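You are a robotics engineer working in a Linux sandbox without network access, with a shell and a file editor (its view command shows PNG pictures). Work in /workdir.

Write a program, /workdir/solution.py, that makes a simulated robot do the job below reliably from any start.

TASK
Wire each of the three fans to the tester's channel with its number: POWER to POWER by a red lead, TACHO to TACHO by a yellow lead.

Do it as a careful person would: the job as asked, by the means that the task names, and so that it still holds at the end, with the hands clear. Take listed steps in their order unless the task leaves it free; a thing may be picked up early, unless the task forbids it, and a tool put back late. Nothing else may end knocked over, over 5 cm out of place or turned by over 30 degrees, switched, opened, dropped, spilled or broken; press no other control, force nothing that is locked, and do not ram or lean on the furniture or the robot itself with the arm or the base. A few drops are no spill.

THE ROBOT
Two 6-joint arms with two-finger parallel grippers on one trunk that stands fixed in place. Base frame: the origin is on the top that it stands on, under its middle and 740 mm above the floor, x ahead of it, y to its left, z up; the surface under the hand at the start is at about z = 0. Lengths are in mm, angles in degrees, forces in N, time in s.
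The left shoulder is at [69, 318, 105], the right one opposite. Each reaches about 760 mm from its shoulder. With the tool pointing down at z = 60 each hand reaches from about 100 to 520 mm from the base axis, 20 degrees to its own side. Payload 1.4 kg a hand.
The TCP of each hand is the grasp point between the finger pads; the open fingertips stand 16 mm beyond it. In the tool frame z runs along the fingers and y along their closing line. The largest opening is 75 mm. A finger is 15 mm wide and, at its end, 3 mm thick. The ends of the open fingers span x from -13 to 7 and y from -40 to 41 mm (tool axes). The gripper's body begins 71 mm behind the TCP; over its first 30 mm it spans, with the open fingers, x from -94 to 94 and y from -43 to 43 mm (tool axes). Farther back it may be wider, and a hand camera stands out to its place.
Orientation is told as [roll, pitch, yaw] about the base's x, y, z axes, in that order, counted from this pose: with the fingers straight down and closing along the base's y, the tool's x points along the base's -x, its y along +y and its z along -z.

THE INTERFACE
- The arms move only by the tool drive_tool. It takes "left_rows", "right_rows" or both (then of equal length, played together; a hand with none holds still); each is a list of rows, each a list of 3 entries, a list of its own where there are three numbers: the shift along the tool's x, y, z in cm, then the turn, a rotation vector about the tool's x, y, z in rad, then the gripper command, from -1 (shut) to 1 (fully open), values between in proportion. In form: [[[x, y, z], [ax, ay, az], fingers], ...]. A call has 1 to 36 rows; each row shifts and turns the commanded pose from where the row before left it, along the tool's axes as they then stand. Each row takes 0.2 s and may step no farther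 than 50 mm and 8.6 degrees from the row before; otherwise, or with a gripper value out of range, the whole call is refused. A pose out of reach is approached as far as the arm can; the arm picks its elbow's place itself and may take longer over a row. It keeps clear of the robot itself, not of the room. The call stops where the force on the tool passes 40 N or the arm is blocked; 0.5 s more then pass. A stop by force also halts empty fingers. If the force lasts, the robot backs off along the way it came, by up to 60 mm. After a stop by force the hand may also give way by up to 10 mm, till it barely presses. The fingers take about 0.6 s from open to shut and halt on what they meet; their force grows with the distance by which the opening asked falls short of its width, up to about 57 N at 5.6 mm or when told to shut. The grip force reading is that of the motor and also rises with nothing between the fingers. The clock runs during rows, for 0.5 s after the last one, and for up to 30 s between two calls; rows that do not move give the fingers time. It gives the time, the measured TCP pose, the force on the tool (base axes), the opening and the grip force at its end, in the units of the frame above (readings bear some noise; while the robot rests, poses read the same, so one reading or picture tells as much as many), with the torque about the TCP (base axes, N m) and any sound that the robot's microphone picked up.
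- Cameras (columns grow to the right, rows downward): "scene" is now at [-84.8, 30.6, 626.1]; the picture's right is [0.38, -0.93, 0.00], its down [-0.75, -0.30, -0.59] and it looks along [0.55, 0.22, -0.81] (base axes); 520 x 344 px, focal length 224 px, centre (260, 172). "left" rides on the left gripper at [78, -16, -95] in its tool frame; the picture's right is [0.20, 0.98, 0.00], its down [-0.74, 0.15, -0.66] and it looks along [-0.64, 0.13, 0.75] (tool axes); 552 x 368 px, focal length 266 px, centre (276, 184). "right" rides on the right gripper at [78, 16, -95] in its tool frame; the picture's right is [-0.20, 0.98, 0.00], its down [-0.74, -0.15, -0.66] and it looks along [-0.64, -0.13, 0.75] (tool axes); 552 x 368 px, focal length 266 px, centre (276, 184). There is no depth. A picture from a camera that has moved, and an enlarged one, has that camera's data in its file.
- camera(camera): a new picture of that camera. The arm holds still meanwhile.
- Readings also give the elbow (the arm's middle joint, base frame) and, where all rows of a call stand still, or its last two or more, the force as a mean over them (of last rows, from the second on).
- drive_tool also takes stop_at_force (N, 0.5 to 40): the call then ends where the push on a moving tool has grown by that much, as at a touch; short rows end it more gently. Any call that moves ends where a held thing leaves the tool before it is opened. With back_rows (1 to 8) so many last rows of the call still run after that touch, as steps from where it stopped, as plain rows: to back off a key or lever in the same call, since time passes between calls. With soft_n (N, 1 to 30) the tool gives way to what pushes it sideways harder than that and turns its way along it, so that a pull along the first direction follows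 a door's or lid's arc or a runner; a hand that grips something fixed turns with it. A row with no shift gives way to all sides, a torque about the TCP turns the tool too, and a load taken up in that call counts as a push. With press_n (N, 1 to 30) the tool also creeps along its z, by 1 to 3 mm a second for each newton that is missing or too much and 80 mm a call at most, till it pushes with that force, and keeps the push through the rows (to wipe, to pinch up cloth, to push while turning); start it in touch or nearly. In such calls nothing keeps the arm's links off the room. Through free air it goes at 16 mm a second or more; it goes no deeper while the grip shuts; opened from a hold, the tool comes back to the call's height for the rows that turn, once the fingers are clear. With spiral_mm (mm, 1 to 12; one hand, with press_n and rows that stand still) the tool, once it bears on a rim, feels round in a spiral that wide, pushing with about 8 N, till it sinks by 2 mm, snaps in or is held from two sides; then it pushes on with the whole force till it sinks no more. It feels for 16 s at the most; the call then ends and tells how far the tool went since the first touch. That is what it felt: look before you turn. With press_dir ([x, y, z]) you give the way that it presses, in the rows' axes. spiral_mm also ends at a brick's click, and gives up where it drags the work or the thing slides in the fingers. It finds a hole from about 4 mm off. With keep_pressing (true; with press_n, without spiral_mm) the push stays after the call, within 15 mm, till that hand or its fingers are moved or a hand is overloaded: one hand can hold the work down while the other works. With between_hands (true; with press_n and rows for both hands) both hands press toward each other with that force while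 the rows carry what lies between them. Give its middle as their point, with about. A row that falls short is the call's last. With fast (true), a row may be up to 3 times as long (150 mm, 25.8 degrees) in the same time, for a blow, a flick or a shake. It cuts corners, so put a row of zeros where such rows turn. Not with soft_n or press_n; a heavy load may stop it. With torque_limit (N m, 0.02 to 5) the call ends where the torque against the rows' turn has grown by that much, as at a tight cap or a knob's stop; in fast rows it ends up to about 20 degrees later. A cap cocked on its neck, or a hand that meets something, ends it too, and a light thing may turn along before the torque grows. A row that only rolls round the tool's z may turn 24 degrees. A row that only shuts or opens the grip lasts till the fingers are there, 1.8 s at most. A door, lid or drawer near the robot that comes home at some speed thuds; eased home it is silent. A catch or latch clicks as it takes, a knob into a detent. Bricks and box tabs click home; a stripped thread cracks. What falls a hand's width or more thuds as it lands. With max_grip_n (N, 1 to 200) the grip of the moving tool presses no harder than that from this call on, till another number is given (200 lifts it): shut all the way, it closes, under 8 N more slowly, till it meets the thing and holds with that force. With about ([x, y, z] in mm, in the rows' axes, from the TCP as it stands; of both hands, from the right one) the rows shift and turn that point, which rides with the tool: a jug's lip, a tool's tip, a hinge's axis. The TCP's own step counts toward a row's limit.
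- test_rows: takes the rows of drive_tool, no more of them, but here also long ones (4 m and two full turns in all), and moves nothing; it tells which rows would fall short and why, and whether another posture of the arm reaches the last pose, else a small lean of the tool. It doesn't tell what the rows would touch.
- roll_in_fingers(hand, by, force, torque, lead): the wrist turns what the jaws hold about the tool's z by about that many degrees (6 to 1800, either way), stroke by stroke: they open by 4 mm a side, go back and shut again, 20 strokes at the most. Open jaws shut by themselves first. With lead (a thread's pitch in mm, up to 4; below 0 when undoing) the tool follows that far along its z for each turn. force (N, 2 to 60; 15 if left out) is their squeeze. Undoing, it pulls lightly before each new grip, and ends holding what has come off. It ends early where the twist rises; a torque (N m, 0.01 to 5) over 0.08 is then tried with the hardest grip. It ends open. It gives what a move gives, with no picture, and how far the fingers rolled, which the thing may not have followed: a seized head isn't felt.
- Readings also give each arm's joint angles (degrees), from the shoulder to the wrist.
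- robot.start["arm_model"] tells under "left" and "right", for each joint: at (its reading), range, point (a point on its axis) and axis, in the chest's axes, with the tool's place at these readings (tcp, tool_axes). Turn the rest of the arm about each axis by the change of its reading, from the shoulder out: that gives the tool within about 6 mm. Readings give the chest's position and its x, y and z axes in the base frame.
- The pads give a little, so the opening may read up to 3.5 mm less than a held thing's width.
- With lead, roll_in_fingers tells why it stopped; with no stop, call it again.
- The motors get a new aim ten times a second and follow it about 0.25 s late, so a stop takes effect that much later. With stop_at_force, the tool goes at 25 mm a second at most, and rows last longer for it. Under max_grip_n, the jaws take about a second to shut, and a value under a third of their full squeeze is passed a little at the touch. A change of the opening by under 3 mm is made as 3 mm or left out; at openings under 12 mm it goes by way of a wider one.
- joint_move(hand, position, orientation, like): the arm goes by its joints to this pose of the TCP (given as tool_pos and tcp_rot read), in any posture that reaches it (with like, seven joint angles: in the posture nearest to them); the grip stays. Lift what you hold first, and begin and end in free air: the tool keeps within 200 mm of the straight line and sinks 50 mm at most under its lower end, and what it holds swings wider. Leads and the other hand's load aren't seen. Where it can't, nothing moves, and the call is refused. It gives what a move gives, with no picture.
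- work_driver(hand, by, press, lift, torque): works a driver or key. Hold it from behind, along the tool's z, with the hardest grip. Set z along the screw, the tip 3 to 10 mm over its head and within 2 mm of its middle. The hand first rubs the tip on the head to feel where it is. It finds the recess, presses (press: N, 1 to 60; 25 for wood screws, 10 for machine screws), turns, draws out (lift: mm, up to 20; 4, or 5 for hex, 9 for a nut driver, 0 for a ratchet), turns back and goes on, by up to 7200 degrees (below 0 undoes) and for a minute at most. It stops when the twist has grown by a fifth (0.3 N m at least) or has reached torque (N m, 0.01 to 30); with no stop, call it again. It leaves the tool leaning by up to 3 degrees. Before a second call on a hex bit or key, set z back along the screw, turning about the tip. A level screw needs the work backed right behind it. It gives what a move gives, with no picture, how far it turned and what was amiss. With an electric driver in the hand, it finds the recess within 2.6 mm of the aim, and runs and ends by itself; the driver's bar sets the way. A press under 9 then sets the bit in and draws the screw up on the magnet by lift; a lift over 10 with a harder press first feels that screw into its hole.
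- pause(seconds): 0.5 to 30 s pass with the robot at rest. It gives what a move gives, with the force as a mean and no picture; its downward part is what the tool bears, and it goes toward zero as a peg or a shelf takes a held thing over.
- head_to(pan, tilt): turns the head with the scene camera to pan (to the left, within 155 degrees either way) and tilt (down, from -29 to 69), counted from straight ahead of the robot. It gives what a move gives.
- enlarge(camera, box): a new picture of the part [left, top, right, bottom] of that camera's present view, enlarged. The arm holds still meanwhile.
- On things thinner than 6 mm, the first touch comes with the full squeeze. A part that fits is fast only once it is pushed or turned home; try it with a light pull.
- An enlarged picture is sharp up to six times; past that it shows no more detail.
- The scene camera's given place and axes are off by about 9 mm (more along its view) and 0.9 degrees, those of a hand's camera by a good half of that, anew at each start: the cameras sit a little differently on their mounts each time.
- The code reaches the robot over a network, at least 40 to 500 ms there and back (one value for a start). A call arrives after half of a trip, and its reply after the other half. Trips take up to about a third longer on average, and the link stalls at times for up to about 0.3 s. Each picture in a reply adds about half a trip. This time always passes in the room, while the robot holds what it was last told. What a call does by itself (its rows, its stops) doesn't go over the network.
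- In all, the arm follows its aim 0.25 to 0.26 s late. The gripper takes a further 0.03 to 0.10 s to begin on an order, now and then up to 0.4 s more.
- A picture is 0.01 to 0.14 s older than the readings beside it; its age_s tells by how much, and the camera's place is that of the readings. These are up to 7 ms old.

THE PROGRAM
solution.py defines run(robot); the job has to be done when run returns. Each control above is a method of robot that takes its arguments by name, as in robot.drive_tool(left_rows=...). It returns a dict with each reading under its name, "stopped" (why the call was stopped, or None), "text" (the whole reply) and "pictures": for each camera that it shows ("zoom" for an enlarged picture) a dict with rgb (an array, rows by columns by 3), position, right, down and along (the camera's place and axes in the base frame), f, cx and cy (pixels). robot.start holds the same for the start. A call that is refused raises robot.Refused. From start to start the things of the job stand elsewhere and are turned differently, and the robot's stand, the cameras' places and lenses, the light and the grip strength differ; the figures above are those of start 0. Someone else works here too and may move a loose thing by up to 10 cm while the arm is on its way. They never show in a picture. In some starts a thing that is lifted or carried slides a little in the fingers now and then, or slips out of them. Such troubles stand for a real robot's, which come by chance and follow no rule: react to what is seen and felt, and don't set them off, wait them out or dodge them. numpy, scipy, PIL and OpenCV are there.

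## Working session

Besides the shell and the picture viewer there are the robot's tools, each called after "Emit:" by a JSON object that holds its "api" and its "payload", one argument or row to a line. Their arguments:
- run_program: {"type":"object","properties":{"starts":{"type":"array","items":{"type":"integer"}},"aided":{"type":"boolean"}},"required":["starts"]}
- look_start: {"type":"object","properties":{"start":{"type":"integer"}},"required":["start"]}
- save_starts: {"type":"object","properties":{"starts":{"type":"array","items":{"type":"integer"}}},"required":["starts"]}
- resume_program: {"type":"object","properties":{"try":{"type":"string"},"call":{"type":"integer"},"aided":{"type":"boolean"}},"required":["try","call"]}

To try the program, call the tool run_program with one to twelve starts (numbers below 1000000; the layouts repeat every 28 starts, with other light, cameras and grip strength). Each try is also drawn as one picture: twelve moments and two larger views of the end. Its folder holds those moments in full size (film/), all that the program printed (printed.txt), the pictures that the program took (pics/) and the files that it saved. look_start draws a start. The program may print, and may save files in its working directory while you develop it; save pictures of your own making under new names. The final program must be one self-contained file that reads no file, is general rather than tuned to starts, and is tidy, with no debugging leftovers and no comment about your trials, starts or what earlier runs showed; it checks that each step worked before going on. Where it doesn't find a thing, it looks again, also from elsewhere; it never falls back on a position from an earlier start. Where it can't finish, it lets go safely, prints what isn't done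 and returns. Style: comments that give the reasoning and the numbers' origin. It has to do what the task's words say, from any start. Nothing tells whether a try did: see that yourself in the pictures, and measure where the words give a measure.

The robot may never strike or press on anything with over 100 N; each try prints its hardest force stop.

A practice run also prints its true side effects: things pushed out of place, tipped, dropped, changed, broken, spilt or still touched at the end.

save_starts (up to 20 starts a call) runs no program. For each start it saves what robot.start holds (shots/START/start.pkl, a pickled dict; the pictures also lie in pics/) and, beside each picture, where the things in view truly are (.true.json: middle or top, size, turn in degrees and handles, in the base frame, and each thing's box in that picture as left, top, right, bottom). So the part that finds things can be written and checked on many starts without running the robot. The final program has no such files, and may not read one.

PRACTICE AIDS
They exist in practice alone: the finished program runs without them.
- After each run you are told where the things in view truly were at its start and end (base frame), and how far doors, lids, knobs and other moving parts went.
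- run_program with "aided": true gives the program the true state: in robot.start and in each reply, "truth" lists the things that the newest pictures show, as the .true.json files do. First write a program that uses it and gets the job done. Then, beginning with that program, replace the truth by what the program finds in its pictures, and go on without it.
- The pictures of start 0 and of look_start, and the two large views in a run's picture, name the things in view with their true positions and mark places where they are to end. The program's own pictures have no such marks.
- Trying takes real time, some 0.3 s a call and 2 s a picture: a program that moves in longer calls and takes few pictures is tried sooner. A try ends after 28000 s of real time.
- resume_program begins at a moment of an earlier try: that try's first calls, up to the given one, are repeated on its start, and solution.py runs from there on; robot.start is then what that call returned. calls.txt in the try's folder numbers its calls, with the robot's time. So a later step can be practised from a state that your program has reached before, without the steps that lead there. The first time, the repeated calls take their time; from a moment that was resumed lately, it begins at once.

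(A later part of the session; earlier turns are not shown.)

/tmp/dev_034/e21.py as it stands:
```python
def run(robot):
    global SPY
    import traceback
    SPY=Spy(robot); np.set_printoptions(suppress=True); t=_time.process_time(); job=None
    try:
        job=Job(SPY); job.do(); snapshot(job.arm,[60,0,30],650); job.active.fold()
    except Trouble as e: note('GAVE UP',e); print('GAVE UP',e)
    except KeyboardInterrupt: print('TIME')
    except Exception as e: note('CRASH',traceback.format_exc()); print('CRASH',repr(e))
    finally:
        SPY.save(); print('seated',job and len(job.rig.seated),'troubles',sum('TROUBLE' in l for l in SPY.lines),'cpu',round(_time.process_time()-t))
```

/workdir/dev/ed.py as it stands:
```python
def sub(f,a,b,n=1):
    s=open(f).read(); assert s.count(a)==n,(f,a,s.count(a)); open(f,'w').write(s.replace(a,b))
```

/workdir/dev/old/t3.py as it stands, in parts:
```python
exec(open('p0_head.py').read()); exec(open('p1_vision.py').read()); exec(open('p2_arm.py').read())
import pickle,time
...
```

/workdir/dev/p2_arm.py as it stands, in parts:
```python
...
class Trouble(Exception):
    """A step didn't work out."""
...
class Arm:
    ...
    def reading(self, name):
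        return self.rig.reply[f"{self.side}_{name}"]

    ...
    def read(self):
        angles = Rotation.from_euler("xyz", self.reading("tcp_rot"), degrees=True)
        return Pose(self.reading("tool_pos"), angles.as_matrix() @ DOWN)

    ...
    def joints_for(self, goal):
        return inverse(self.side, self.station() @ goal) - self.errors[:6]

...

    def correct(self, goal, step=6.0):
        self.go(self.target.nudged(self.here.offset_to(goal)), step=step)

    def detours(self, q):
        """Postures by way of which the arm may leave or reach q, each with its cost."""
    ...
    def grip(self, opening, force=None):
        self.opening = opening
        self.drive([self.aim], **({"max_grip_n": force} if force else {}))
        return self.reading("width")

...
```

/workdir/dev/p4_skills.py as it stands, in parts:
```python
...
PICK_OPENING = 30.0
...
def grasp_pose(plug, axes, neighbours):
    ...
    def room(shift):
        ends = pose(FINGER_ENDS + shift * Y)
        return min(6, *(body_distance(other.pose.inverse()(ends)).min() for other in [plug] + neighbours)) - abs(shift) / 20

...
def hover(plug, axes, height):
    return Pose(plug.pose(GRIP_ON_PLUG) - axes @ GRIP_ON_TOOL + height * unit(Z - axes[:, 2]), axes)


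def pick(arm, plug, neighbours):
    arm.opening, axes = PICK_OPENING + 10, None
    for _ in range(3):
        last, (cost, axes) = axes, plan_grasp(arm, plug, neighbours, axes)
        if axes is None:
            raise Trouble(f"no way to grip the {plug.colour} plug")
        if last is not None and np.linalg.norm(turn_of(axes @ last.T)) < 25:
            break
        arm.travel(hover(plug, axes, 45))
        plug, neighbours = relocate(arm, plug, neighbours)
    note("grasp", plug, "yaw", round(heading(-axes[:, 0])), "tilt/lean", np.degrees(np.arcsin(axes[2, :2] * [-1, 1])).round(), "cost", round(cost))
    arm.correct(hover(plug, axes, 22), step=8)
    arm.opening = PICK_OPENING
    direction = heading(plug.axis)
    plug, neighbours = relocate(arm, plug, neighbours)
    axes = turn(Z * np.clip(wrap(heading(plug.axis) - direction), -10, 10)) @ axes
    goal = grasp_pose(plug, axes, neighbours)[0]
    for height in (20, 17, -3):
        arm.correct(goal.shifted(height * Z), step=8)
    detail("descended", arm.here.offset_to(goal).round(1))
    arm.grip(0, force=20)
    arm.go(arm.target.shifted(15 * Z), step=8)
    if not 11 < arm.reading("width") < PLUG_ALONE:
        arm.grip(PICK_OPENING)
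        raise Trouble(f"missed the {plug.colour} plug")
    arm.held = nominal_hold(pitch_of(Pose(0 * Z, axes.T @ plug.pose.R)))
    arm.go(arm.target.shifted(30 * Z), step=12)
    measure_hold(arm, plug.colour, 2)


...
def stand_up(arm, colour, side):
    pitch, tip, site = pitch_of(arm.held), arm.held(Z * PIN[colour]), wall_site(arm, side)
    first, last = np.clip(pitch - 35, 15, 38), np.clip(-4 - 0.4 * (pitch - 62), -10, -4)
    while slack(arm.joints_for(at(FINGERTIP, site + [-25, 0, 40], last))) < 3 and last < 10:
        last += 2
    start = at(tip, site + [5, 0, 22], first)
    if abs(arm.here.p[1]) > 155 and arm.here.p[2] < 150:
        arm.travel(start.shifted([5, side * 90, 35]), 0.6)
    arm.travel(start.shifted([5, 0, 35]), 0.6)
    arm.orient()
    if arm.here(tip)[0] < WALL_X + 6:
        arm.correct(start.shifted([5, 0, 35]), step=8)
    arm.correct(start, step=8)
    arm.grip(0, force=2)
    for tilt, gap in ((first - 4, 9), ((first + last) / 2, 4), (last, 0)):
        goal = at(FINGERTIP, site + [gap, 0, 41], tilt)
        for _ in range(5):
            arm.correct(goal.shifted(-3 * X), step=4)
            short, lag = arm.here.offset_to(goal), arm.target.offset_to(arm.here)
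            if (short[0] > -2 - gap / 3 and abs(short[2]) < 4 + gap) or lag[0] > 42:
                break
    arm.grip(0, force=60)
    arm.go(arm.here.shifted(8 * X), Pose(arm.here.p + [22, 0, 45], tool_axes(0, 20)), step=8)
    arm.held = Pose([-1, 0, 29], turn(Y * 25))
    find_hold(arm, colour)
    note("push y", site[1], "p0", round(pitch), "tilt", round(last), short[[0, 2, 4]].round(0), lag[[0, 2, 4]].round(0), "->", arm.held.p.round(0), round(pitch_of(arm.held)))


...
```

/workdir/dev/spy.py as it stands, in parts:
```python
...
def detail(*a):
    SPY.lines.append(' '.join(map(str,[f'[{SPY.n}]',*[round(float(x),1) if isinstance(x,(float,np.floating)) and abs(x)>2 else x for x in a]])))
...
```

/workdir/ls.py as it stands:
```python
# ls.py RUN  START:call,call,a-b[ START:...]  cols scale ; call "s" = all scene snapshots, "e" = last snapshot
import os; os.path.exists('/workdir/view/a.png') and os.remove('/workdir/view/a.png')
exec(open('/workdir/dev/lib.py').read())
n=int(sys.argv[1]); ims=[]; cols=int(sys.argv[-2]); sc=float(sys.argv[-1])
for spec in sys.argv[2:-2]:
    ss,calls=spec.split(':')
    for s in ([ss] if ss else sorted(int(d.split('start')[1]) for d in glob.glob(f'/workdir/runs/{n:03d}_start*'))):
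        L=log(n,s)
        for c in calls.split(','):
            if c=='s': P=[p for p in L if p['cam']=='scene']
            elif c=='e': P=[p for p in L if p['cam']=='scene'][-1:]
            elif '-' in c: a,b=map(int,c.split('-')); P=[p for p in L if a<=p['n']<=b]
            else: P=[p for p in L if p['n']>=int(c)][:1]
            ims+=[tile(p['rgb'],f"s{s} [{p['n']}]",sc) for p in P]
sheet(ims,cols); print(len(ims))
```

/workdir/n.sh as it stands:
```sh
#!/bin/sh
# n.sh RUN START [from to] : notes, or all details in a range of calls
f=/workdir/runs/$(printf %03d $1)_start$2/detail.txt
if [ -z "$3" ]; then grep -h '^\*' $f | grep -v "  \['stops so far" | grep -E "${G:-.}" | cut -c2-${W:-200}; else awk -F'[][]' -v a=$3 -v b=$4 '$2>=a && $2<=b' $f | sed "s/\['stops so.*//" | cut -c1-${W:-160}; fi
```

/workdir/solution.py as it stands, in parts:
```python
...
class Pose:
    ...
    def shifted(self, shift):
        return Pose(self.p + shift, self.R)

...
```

```bash
cd /workdir; G='' W=175 ./n.sh 37 4 | sed -n '20,62p'; W=150 ./n.sh 37 4 446 484
```

```text
[160] unplugged ('tester', 2, 'red') 13.1
[160] hang free
[162] lay r(20,215,7)@-150q0 pitch 20 cost 43
[176] drive l t367.7 [134.  24. 112.] yaw 20 tilt 19 F[0.0, -0.2, -1.1] w13.1   ['heard=pop']
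[176] unplugged ('fan', 2, 'red') 13.1
[176] draw out to [ 15. 243.   7.] 120 51
[199] insert ('fan', 2, 'red') yaw 0 tip [-0.1 -0.  -1.2] 0.2 0 -> [-0.   0.1 -9.6] True
[201] True
[212] survey 2 [r(315,246,7)@-55q100, r(42,187,17)@87/s42r38q92, r(275,220,7)@-55q100, y(112,304,9)@-111q96, y(67,321,10)@-111q100]
[215] grasp r(41,187,15)@87/s42r37q92 yaw -48 tilt/lean [-12.   8.] cost 58
[223] TROUBLE missed the red plug
[223] EXC 
[233] survey 2 [r(315,247,7)@-56q100, r(275,219,7)@-57q100, r(34,183,6)@136q100, r(103,-264,6)@89q100, y(113,305,7)@-111q100]
[236] grasp r(32,183,10)@136/s-2r-20q92 yaw -29 tilt/lean [  4. -19.] cost 57
[253] drive l t542.3 [ 38. 144.  65.] yaw -1 tilt 37 F[4.3, -0.5, 1.1] w13.8   ["left hand out of reach, approached as far as the arm can=row 3 (row 3: the arm would meet the
[254] drive l t543.5 [ 38. 144.  65.] yaw -1 tilt 37 F[4.3, -0.6, 1.8] w13.8   ["left hand out of reach, approached as far as the arm can=row 3 (row 3: the arm would meet the
[255] drive l t544.6 [ 38. 144.  64.] yaw -1 tilt 37 F[3.6, -0.4, 0.2] w13.8   ["left hand out of reach, approached as far as the arm can=row 2 (row 2: the arm would meet the
[260] push y 140.0 p0 97 tilt -10 [-6. 18.  3.] [ 53.  -7. -13.] -> [ 7.  0. 14.] 86
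[275] push y 140.0 p0 86 tilt -10 [-3. 18.  2.] [ 50. -11. -13.] -> [ 3. -0. 13.] 89
[275] lay r(20,215,7)@-150q0 pitch 89 cost 41
[289] drive l t618.3 [136.  26. 113.] yaw 0 tilt 20 F[0.0, -0.8, -1.5] w13.1   ['heard=pop']
[289] unplugged ('fan', 2, 'red') 13.1
[289] draw out to [ 15. 243.   7.] 120 51
[310] insert ('fan', 2, 'red') yaw 0 tip [-0.1  0.  -1.1] 0.2 0 -> [ 0.   0.  -9.7] True
[322] survey 2 [r(314,246,8)@-57q100, r(276,219,6)@-57q100, r(41,183,8)@135q100, y(112,304,9)@-111q100, y(67,321,10)@-111q100]
[325] grasp r(39,183,8)@134/s-0r-7q100 yaw -45 tilt/lean [ 9. -7.] cost 51
[342] drive l t738.1 [ 40. 144.  65.] yaw -1 tilt 38 F[3.9, -1.7, 0.1] w13.8   ["left hand out of reach, approached as far as the arm can=row 3 (row 3: the arm would meet the
[343] drive l t739.4 [ 40. 144.  65.] yaw -1 tilt 38 F[3.8, -1.1, 0.0] w13.8   ["left hand out of reach, approached as far as the arm can=row 3 (row 3: the arm would meet the
[344] drive l t740.8 [ 40. 144.  65.] yaw -1 tilt 38 F[4.5, -0.6, 0.8] w13.8   ["left hand out of reach, approached as far as the arm can=row 4 (row 4: the arm would meet the
[349] push y 140.0 p0 102 tilt -10 [ 2. 19.  1.] [ 52.  -5. -14.] -> [-2.  0.  7.] 113
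[349] lay r(20,215,7)@-150q0 pitch 113 cost 41
[359] grasp r(33,202,11)@127/s-1r-29q92 yaw -50 tilt/lean [  8. -19.] cost 52
[376] drive l t809.7 [ 38. 144.  63.] yaw -1 tilt 37 F[1.7, 0.0, -0.5] w13.8   ["left hand out of reach, approached as far as the arm can=row 3 (row 3: the arm would meet the
[377] drive l t810.8 [ 38. 144.  63.] yaw -1 tilt 37 F[3.3, -0.1, -0.3] w13.8   ["left hand out of reach, approached as far as the arm can=row 2 (row 2: the arm would meet th
[378] drive l t812.3 [ 38. 144.  63.] yaw -1 tilt 37 F[1.6, 0.5, 1.0] w13.8   ["left hand out of reach, approached as far as the arm can=row 4 (row 4: the arm would meet the 
[383] push y 140.0 p0 101 tilt -10 [-10.  18.   3.] [ 60.  -7. -16.] -> [10.  0. 13.] 89
[397] push y 140.0 p0 89 tilt -10 [ 3. 20.  1.] [ 46. -11. -12.] -> [-3. -0. 14.] 89
[397] lay r(20,215,7)@-150q0 pitch 89 cost 41
[411] drive l t884.7 [135.  26. 113.] yaw 0 tilt 19 F[-0.3, -0.7, -1.7] w13.1   ['heard=pop']
[411] unplugged ('fan', 2, 'red') 13.1
[411] draw out to [ 15. 243.   7.] 120 51
[430] insert ('fan', 2, 'red') yaw 0 tip [-0.1 -0.  -0.7] 0.3 0 -> [-0.   0.  -9.7] True
[443] survey 2 [r(314,246,7)@-56q100, r(275,220,7)@-55q100, r(42,184,7)@139q100, y(112,304,9)@-111q100, y(68,322,9)@-111q100]
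[446] relocate r(41,183,7)@139q100
*[446] grasp r(41,183,7)@139q100 yaw -41 tilt/lean [ 9. -4.] cost 48
[447] drive l t972.1 [ 41. 184.  34.] yaw -41 tilt 9 F[-0.4, -0.1, -0.7] w39.6   
[448] relocate r(41,183,7)@139q96
[449] drive l t973.7 [ 42. 183.  35.] yaw -41 tilt 9 F[-1.5, -0.6, 0.3] w29.6   
[450] drive l t975.0 [ 43. 182.  37.] yaw -41 tilt 10 F[1.0, 0.3, -0.3] w29.6   
[451] drive l t977.1 [ 42. 182.  17.] yaw -41 tilt 10 F[0.4, -0.1, 2.1] w29.6   
[451] descended [ 0.5 -0.  -0.1 -0.2  0.4  0. ]
[452] drive l t979.3 [ 44. 181.  17.] yaw -40 tilt 10 F[-0.5, 0.7, 1.7] w13.4 {'max_grip_n': 20}  
[453] drive l t981.0 [ 43. 181.  27.] yaw -40 tilt 10 F[0.3, 1.2, -2.8] w13.4   
[454] drive l t982.8 [ 42. 181.  57.] yaw -40 tilt 10 F[0.1, 0.4, -1.5] w13.4   
[455] hold [18.7  0.4  5.8] 101 1.0
[456] drive l t988.6 [ 56. 228.  77.] yaw -0 tilt 37 F[1.0, 0.4, 0.2] w13.4   
[457] drive l t991.5 [ 57. 139.  77.] yaw 0 tilt 38 F[0.3, 0.9, 0.7] w13.4   
[458] orient 149
[459] drive l t994.3 [ 51. 140.  44.] yaw 0 tilt 38 F[-0.1, -0.7, 1.0] w13.4   
[460] drive l t995.6 [ 51. 140.  42.] yaw -0 tilt 38 F[0.0, 0.2, 0.0] w13.8 {'max_grip_n': 2}  
[461] drive l t998.9 [ 43. 142.  63.] yaw -1 tilt 38 F[1.8, 1.1, -1.2] w13.8   
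[462] drive l t1001.4 [ 39. 143.  65.] yaw -1 tilt 37 F[2.1, 0.2, -0.1] w13.8   
*[463] drive l t1002.6 [ 39. 143.  65.] yaw -1 tilt 37 F[3.0, 0.1, 0.6] w13.8   ["left hand out of reach, approached as far as the arm can=row 3 (row 
*[464] drive l t1003.9 [ 39. 143.  65.] yaw -1 tilt 37 F[2.6, -0.7, 0.0] w13.8   ["left hand out of reach, approached as far as the arm can=row 3 (row
*[465] drive l t1005.0 [ 39. 143.  65.] yaw -1 tilt 37 F[3.4, -0.1, 0.0] w13.8   ["left hand out of reach, approached as far as the arm can=row 2 (row
[466] drive l t1008.1 [ 43. 144.  51.] yaw 1 tilt 17 F[3.4, 0.1, 1.5] w13.8   
[467] drive l t1011.4 [ 43. 143.  37.] yaw 2 tilt -7 F[5.7, 0.3, 1.2] w13.8   
[468] drive l t1012.8 [ 43. 143.  37.] yaw 2 tilt -7 F[8.1, 1.0, 1.9] w12.9 {'max_grip_n': 60}  
[469] drive l t1018.6 [ 71. 142.  90.] yaw -1 tilt 22 F[1.1, -0.3, 0.1] w12.9   
[470] hold [10.   0.2 13.5] 87 0.98
*[470] push y 140.0 p0 101 tilt -10 [-9. 19.  3.] [ 59.  -5. -15.] -> [10.  0. 13.] 87
[471] joint l t1020.0 [ 65. 142.  83.] yaw 0 tilt 20 F[-1.3, 0.0, 1.0] w12.9 {'hand': 'left', 'position': [294.62425955288217, 389.70970684987554, 84.
[472] drive l t1022.7 [ 44. 139.  80.] yaw 0 tilt 37 F[1.5, 1.0, 1.3] w12.9   
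[473] orient 184
[474] drive l t1025.5 [ 40. 140.  48.] yaw -0 tilt 38 F[0.6, 0.0, 1.1] w12.9   
[475] drive l t1026.8 [ 40. 139.  46.] yaw -0 tilt 38 F[0.1, 1.4, 0.1] w13.8 {'max_grip_n': 2}  
[476] drive l t1029.3 [ 35. 141.  58.] yaw -1 tilt 36 F[1.9, 0.0, -1.0] w13.8   
[477] drive l t1032.2 [ 39. 141.  58.] yaw -0 tilt 17 F[-1.6, -0.6, -3.6] w13.8   
[478] drive l t1034.2 [ 38. 143.  58.] yaw -0 tilt 16 F[4.2, -0.4, -1.2] w13.8   
[479] drive l t1036.3 [ 37. 143.  59.] yaw 0 tilt 16 F[5.4, 1.5, -1.0] w13.8   
[480] drive l t1038.2 [ 36. 142.  59.] yaw -0 tilt 16 F[4.5, 2.0, 1.5] w13.8   
[481] drive l t1041.5 [ 30. 140.  37.] yaw 1 tilt -9 F[4.7, 0.9, 0.0] w13.8   
[482] drive l t1042.8 [ 30. 140.  37.] yaw 1 tilt -9 F[5.9, 1.3, 0.8] w12.9 {'max_grip_n': 60}  
[483] drive l t1048.1 [ 51. 140.  81.] yaw 0 tilt 20 F[1.3, -0.7, -0.3] w12.9   
[484] hold [-3.4 -0.1 13.2] 90 0.8
*[484] push y 140.0 p0 87 tilt -10 [ 3. 19.  1.] [ 45. -11. -12.] -> [-3. -0. 13.] 90
*[484] lay r(20,215,7)@-150q0 pitch 90 cost 41
```

```bash
cd /workdir; cat > /tmp/st.py <<'EOF'
import glob,re,collections
B=collections.defaultdict(list)
for d in sorted(glob.glob('runs/03[0-7]_start*')):
    try: L=open(d+'/detail.txt').read().split('\n')
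    except: continue
    for l in L:
        m=re.search(r'push y (\S+) p0 (\d+) tilt (-?\d+).*-> \[.*\] (-?\d+)',l)
        if m: B[int(m[2])//8*8].append(int(m[4]))
for k in sorted(B):
    v=B[k]; print(k,len(v),'fail',sum(x>38 for x in v),sorted(v)[-12:])
EOF
python3 /tmp/st.py; grep -h "would meet" runs/037_start4/detail.txt | head -2 | cut -c1-420
```

```text
40 1 fail 1 [40]
56 40 fail 2 [26, 26, 27, 27, 27, 28, 29, 29, 30, 30, 52, 87]
64 40 fail 2 [22, 23, 24, 24, 25, 26, 27, 27, 31, 32, 93, 97]
72 28 fail 3 [22, 23, 23, 24, 25, 25, 25, 26, 27, 62, 109, 118]
80 64 fail 5 [26, 26, 26, 27, 28, 28, 34, 41, 56, 76, 89, 90]
88 63 fail 1 [30, 30, 30, 30, 30, 30, 30, 32, 32, 35, 35, 89]
96 25 fail 4 [24, 27, 28, 29, 29, 31, 32, 34, 86, 87, 89, 113]
*[95] drive l t213.6 [ 37. 143.  61.] yaw -1 tilt 33 F[4.4, 1.7, -0.3] w13.8   ["left hand out of reach, approached as far as the arm can=row 3 (row 3: the arm would meet the robot's body; short by 4.0 mm and 1.0 degrees)"]
*[96] drive l t214.8 [ 37. 143.  61.] yaw -1 tilt 33 F[5.5, 0.4, 1.1] w13.8   ["left hand out of reach, approached as far as the arm can=row 3 (row 3: the arm would meet the robot's body; short by 4.0 mm and 1.0 degrees)"]
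```

```bash
cd /workdir; W=330 ./n.sh 37 7 235 246; python3 ls.py 37 7:236-243 2 1; ls runs/037_start7/film | head -20; grep -n "^24[0-3] " runs/037_start7/calls.txt | cut -c1-200
```

```text
[235] doubt 0.29 r(134,71,93)@-46/s39r36q42
*[235] survey 2 [r(47,164,7)@-12q100, r(223,232,8)@-107q100, r(177,246,7)@-107q100, y(99,252,8)@-92q100]
[236] drive r t586.0 [ 40. 177.  62.] yaw 161 tilt -14 F[-0.5, -0.7, 0.2] w40.1   
[237] relocate r(45,162,9)@-12q100
*[237] grasp r(45,162,9)@-12q100 yaw 145 tilt/lean [-8. 18.] cost 136
[238] drive r t589.4 [ 45. 172.  56.] yaw 146 tilt -9 F[-3.6, 2.3, 8.7] w40.1   
[239] relocate r(46,163,8)@-12q100
[240] drive r t592.4 [ 43. 169.  56.] yaw 146 tilt -9 F[-5.8, 5.0, 17.8] w30.3   
[241] drive r t594.5 [ 42. 167.  54.] yaw 145 tilt -8 F[-5.8, 8.4, 28.3] w30.6   
*[242] drive r t596.5 [ 40. 164.  61.] yaw 146 tilt -9 F[-0.5, 0.1, 1.9] w30.3  stopped in row 5 (right hand): the force on the tool passed its limit at 41 N (the readings are from after the 
*[242] TROUBLE the arm was stopped
*[242] EXC 
[244] joint r t598.3 [ 40. 166.  62.] yaw 146 tilt -9 F[-1.1, -2.5, -1.1] w30.3 {'hand': 'right', 'position': [314.8, -141.3, 57.5], 'orientation': [19.200000000000003, 7.500000000000004, 143.6], 'like': [45.6, 21.9, 0.0, 98.5, 77.9, 99.6, -95.2]}  
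[245] drive r t600.4 [ 39. 164.  88.] yaw 146 tilt -9 F[0.4, -0.1, -0.9] w30.3   
[246] drive r t601.6 [ 39. 164.  88.] yaw 146 tilt -9 F[-0.5, -1.2, 0.4] w30.3   
3
00_0s.png
01_26s.png
02_56s.png
03_99s.png
04_131s.png
05_168s.png
06_212s.png
07_272s.png
08_340s.png
09_484s.png
10_610s.png
11_745s.png
240:240 592.4 s drive_tool
241:241 594.5 s drive_tool
242:242 596.5 s drive_tool
243:243 596.9 s enlarge
```

View /workdir/view/a.png

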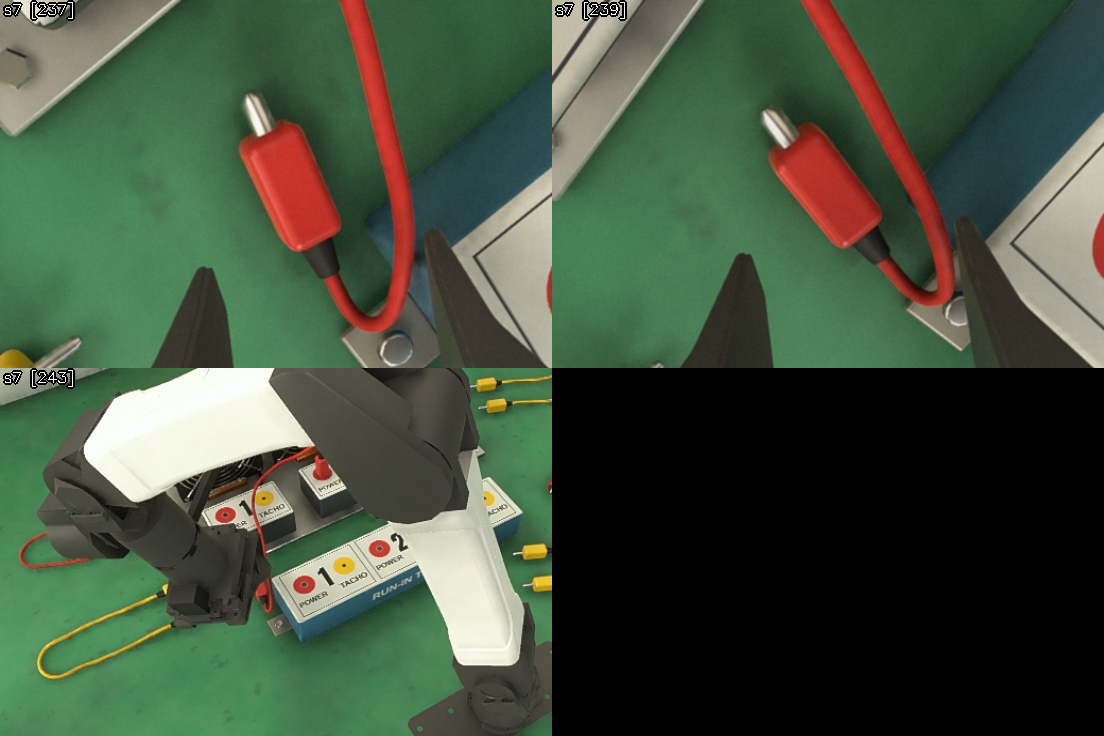

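```bash
cd /workdir; cat > /tmp/st.py <<'EOF'
import glob,re,collections,numpy as np
F=[]
for d in sorted(glob.glob('runs/03[3-7]_start*')):
    try: L=open(d+'/detail.txt').read().split('\n')
    except: continue
    for i,l in enumerate(L):
        m=re.search(r'\] drive .* F\[(.*?)\]',l)
        if m and 'press_n' not in l and 'stop_at' not in l:
            f=np.linalg.norm(eval(m[1])); F.append(f)
            if f>16: print(d[5:],l[:100], '|', next((x[:50] for x in L[i+1:] if x[0]=='*'),''))
print(len(F),np.percentile(F,[50,90,99,99.9]))
EOF
python3 /tmp/st.py | tail -40
```

```text
034_start16 [647] drive r t1477.3 [-14. -29.  74.] yaw 19 tilt 24 F[2.5, -1.0, -22.4] w12.9    | *[667] insert ('tester', 2, 'yellow') yaw 20 tip [
034_start16 [671] drive r t1515.7 [-14. -30.  73.] yaw 20 tilt 25 F[1.7, 0.1, -20.3] w12.9    | *[696] insert ('tester', 2, 'yellow') yaw 20 tip [
034_start16 [700] drive r t1575.6 [-13. -30.  74.] yaw 20 tilt 26 F[1.8, -0.9, -20.4] w12.9    | *[707] TROUBLE lost sight of the yellow plug in th
034_start25 [245] drive l t562.7 [315. 163.  20.] yaw 66 tilt 9 F[17.9, 3.1, 11.2] w29.1    | *[246] drive l t566.5 [326. 158.  73.] yaw 51 tilt
034_start25 *[246] drive l t566.5 [326. 158.  73.] yaw 51 tilt 20 F[16.1, -0.6, -10.3] w74.1   ['left hand out o | *[246] TROUBLE the arm was stopped on its way
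034_start25 [248] drive l t570.3 [324. 156.  66.] yaw 48 tilt 20 F[13.5, 0.0, 11.4] w74.1    | *[250] drive l t578.1 [219. 173. 191.] yaw -5 tilt
037_start7 [240] drive r t592.4 [ 43. 169.  56.] yaw 146 tilt -9 F[-5.8, 5.0, 17.8] w30.3    | *[242] drive r t596.5 [ 40. 164.  61.] yaw 146 til
037_start7 [241] drive r t594.5 [ 42. 167.  54.] yaw 145 tilt -8 F[-5.8, 8.4, 28.3] w30.6    | *[242] drive r t596.5 [ 40. 164.  61.] yaw 146 til
7000 [ 1.73493516  4.6687252  10.01114368 17.67091796]
```

```bash
cd /workdir/dev; cat > /tmp/e1.py <<'EOF'
from ed import sub
sub('p2_arm.py','''    def correct(self, goal, step=6.0):
''','''    def correct(self, goal, step=6.0):
        if self.reading("wrist_force")[2] > 20:
            raise Trouble("the hand bears on something")
''')
sub('p4_skills.py','''    arm.correct(hover(plug, axes, 22), step=8)
    arm.opening = PICK_OPENING
''','''    close = hover(plug, axes, 22)
    if arm.room(arm.joints_for(close)).things < 8:
        arm.opening, close = PICK_OPENING, grasp_pose(plug, axes, neighbours)[0].shifted(22 * Z)
    arm.correct(close, step=8)
    arm.opening = PICK_OPENING
''')
sub('p4_skills.py','''    arm.grip(0, force=2)
''','''    arm.grip(0, force=2)
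    if pitch - first > 42:
        arm.correct(start.shifted([-11, 0, 3]), step=4)
''')
EOF
PYTHONPATH=. python3 /tmp/e1.py; sh mk.sh e21.py; python3 names.py ../solution.py; rm -rf /tmp/dev_038; cp -r /workdir/dev /tmp/dev_038
```

```text
undefined set()
unused ['run']
```

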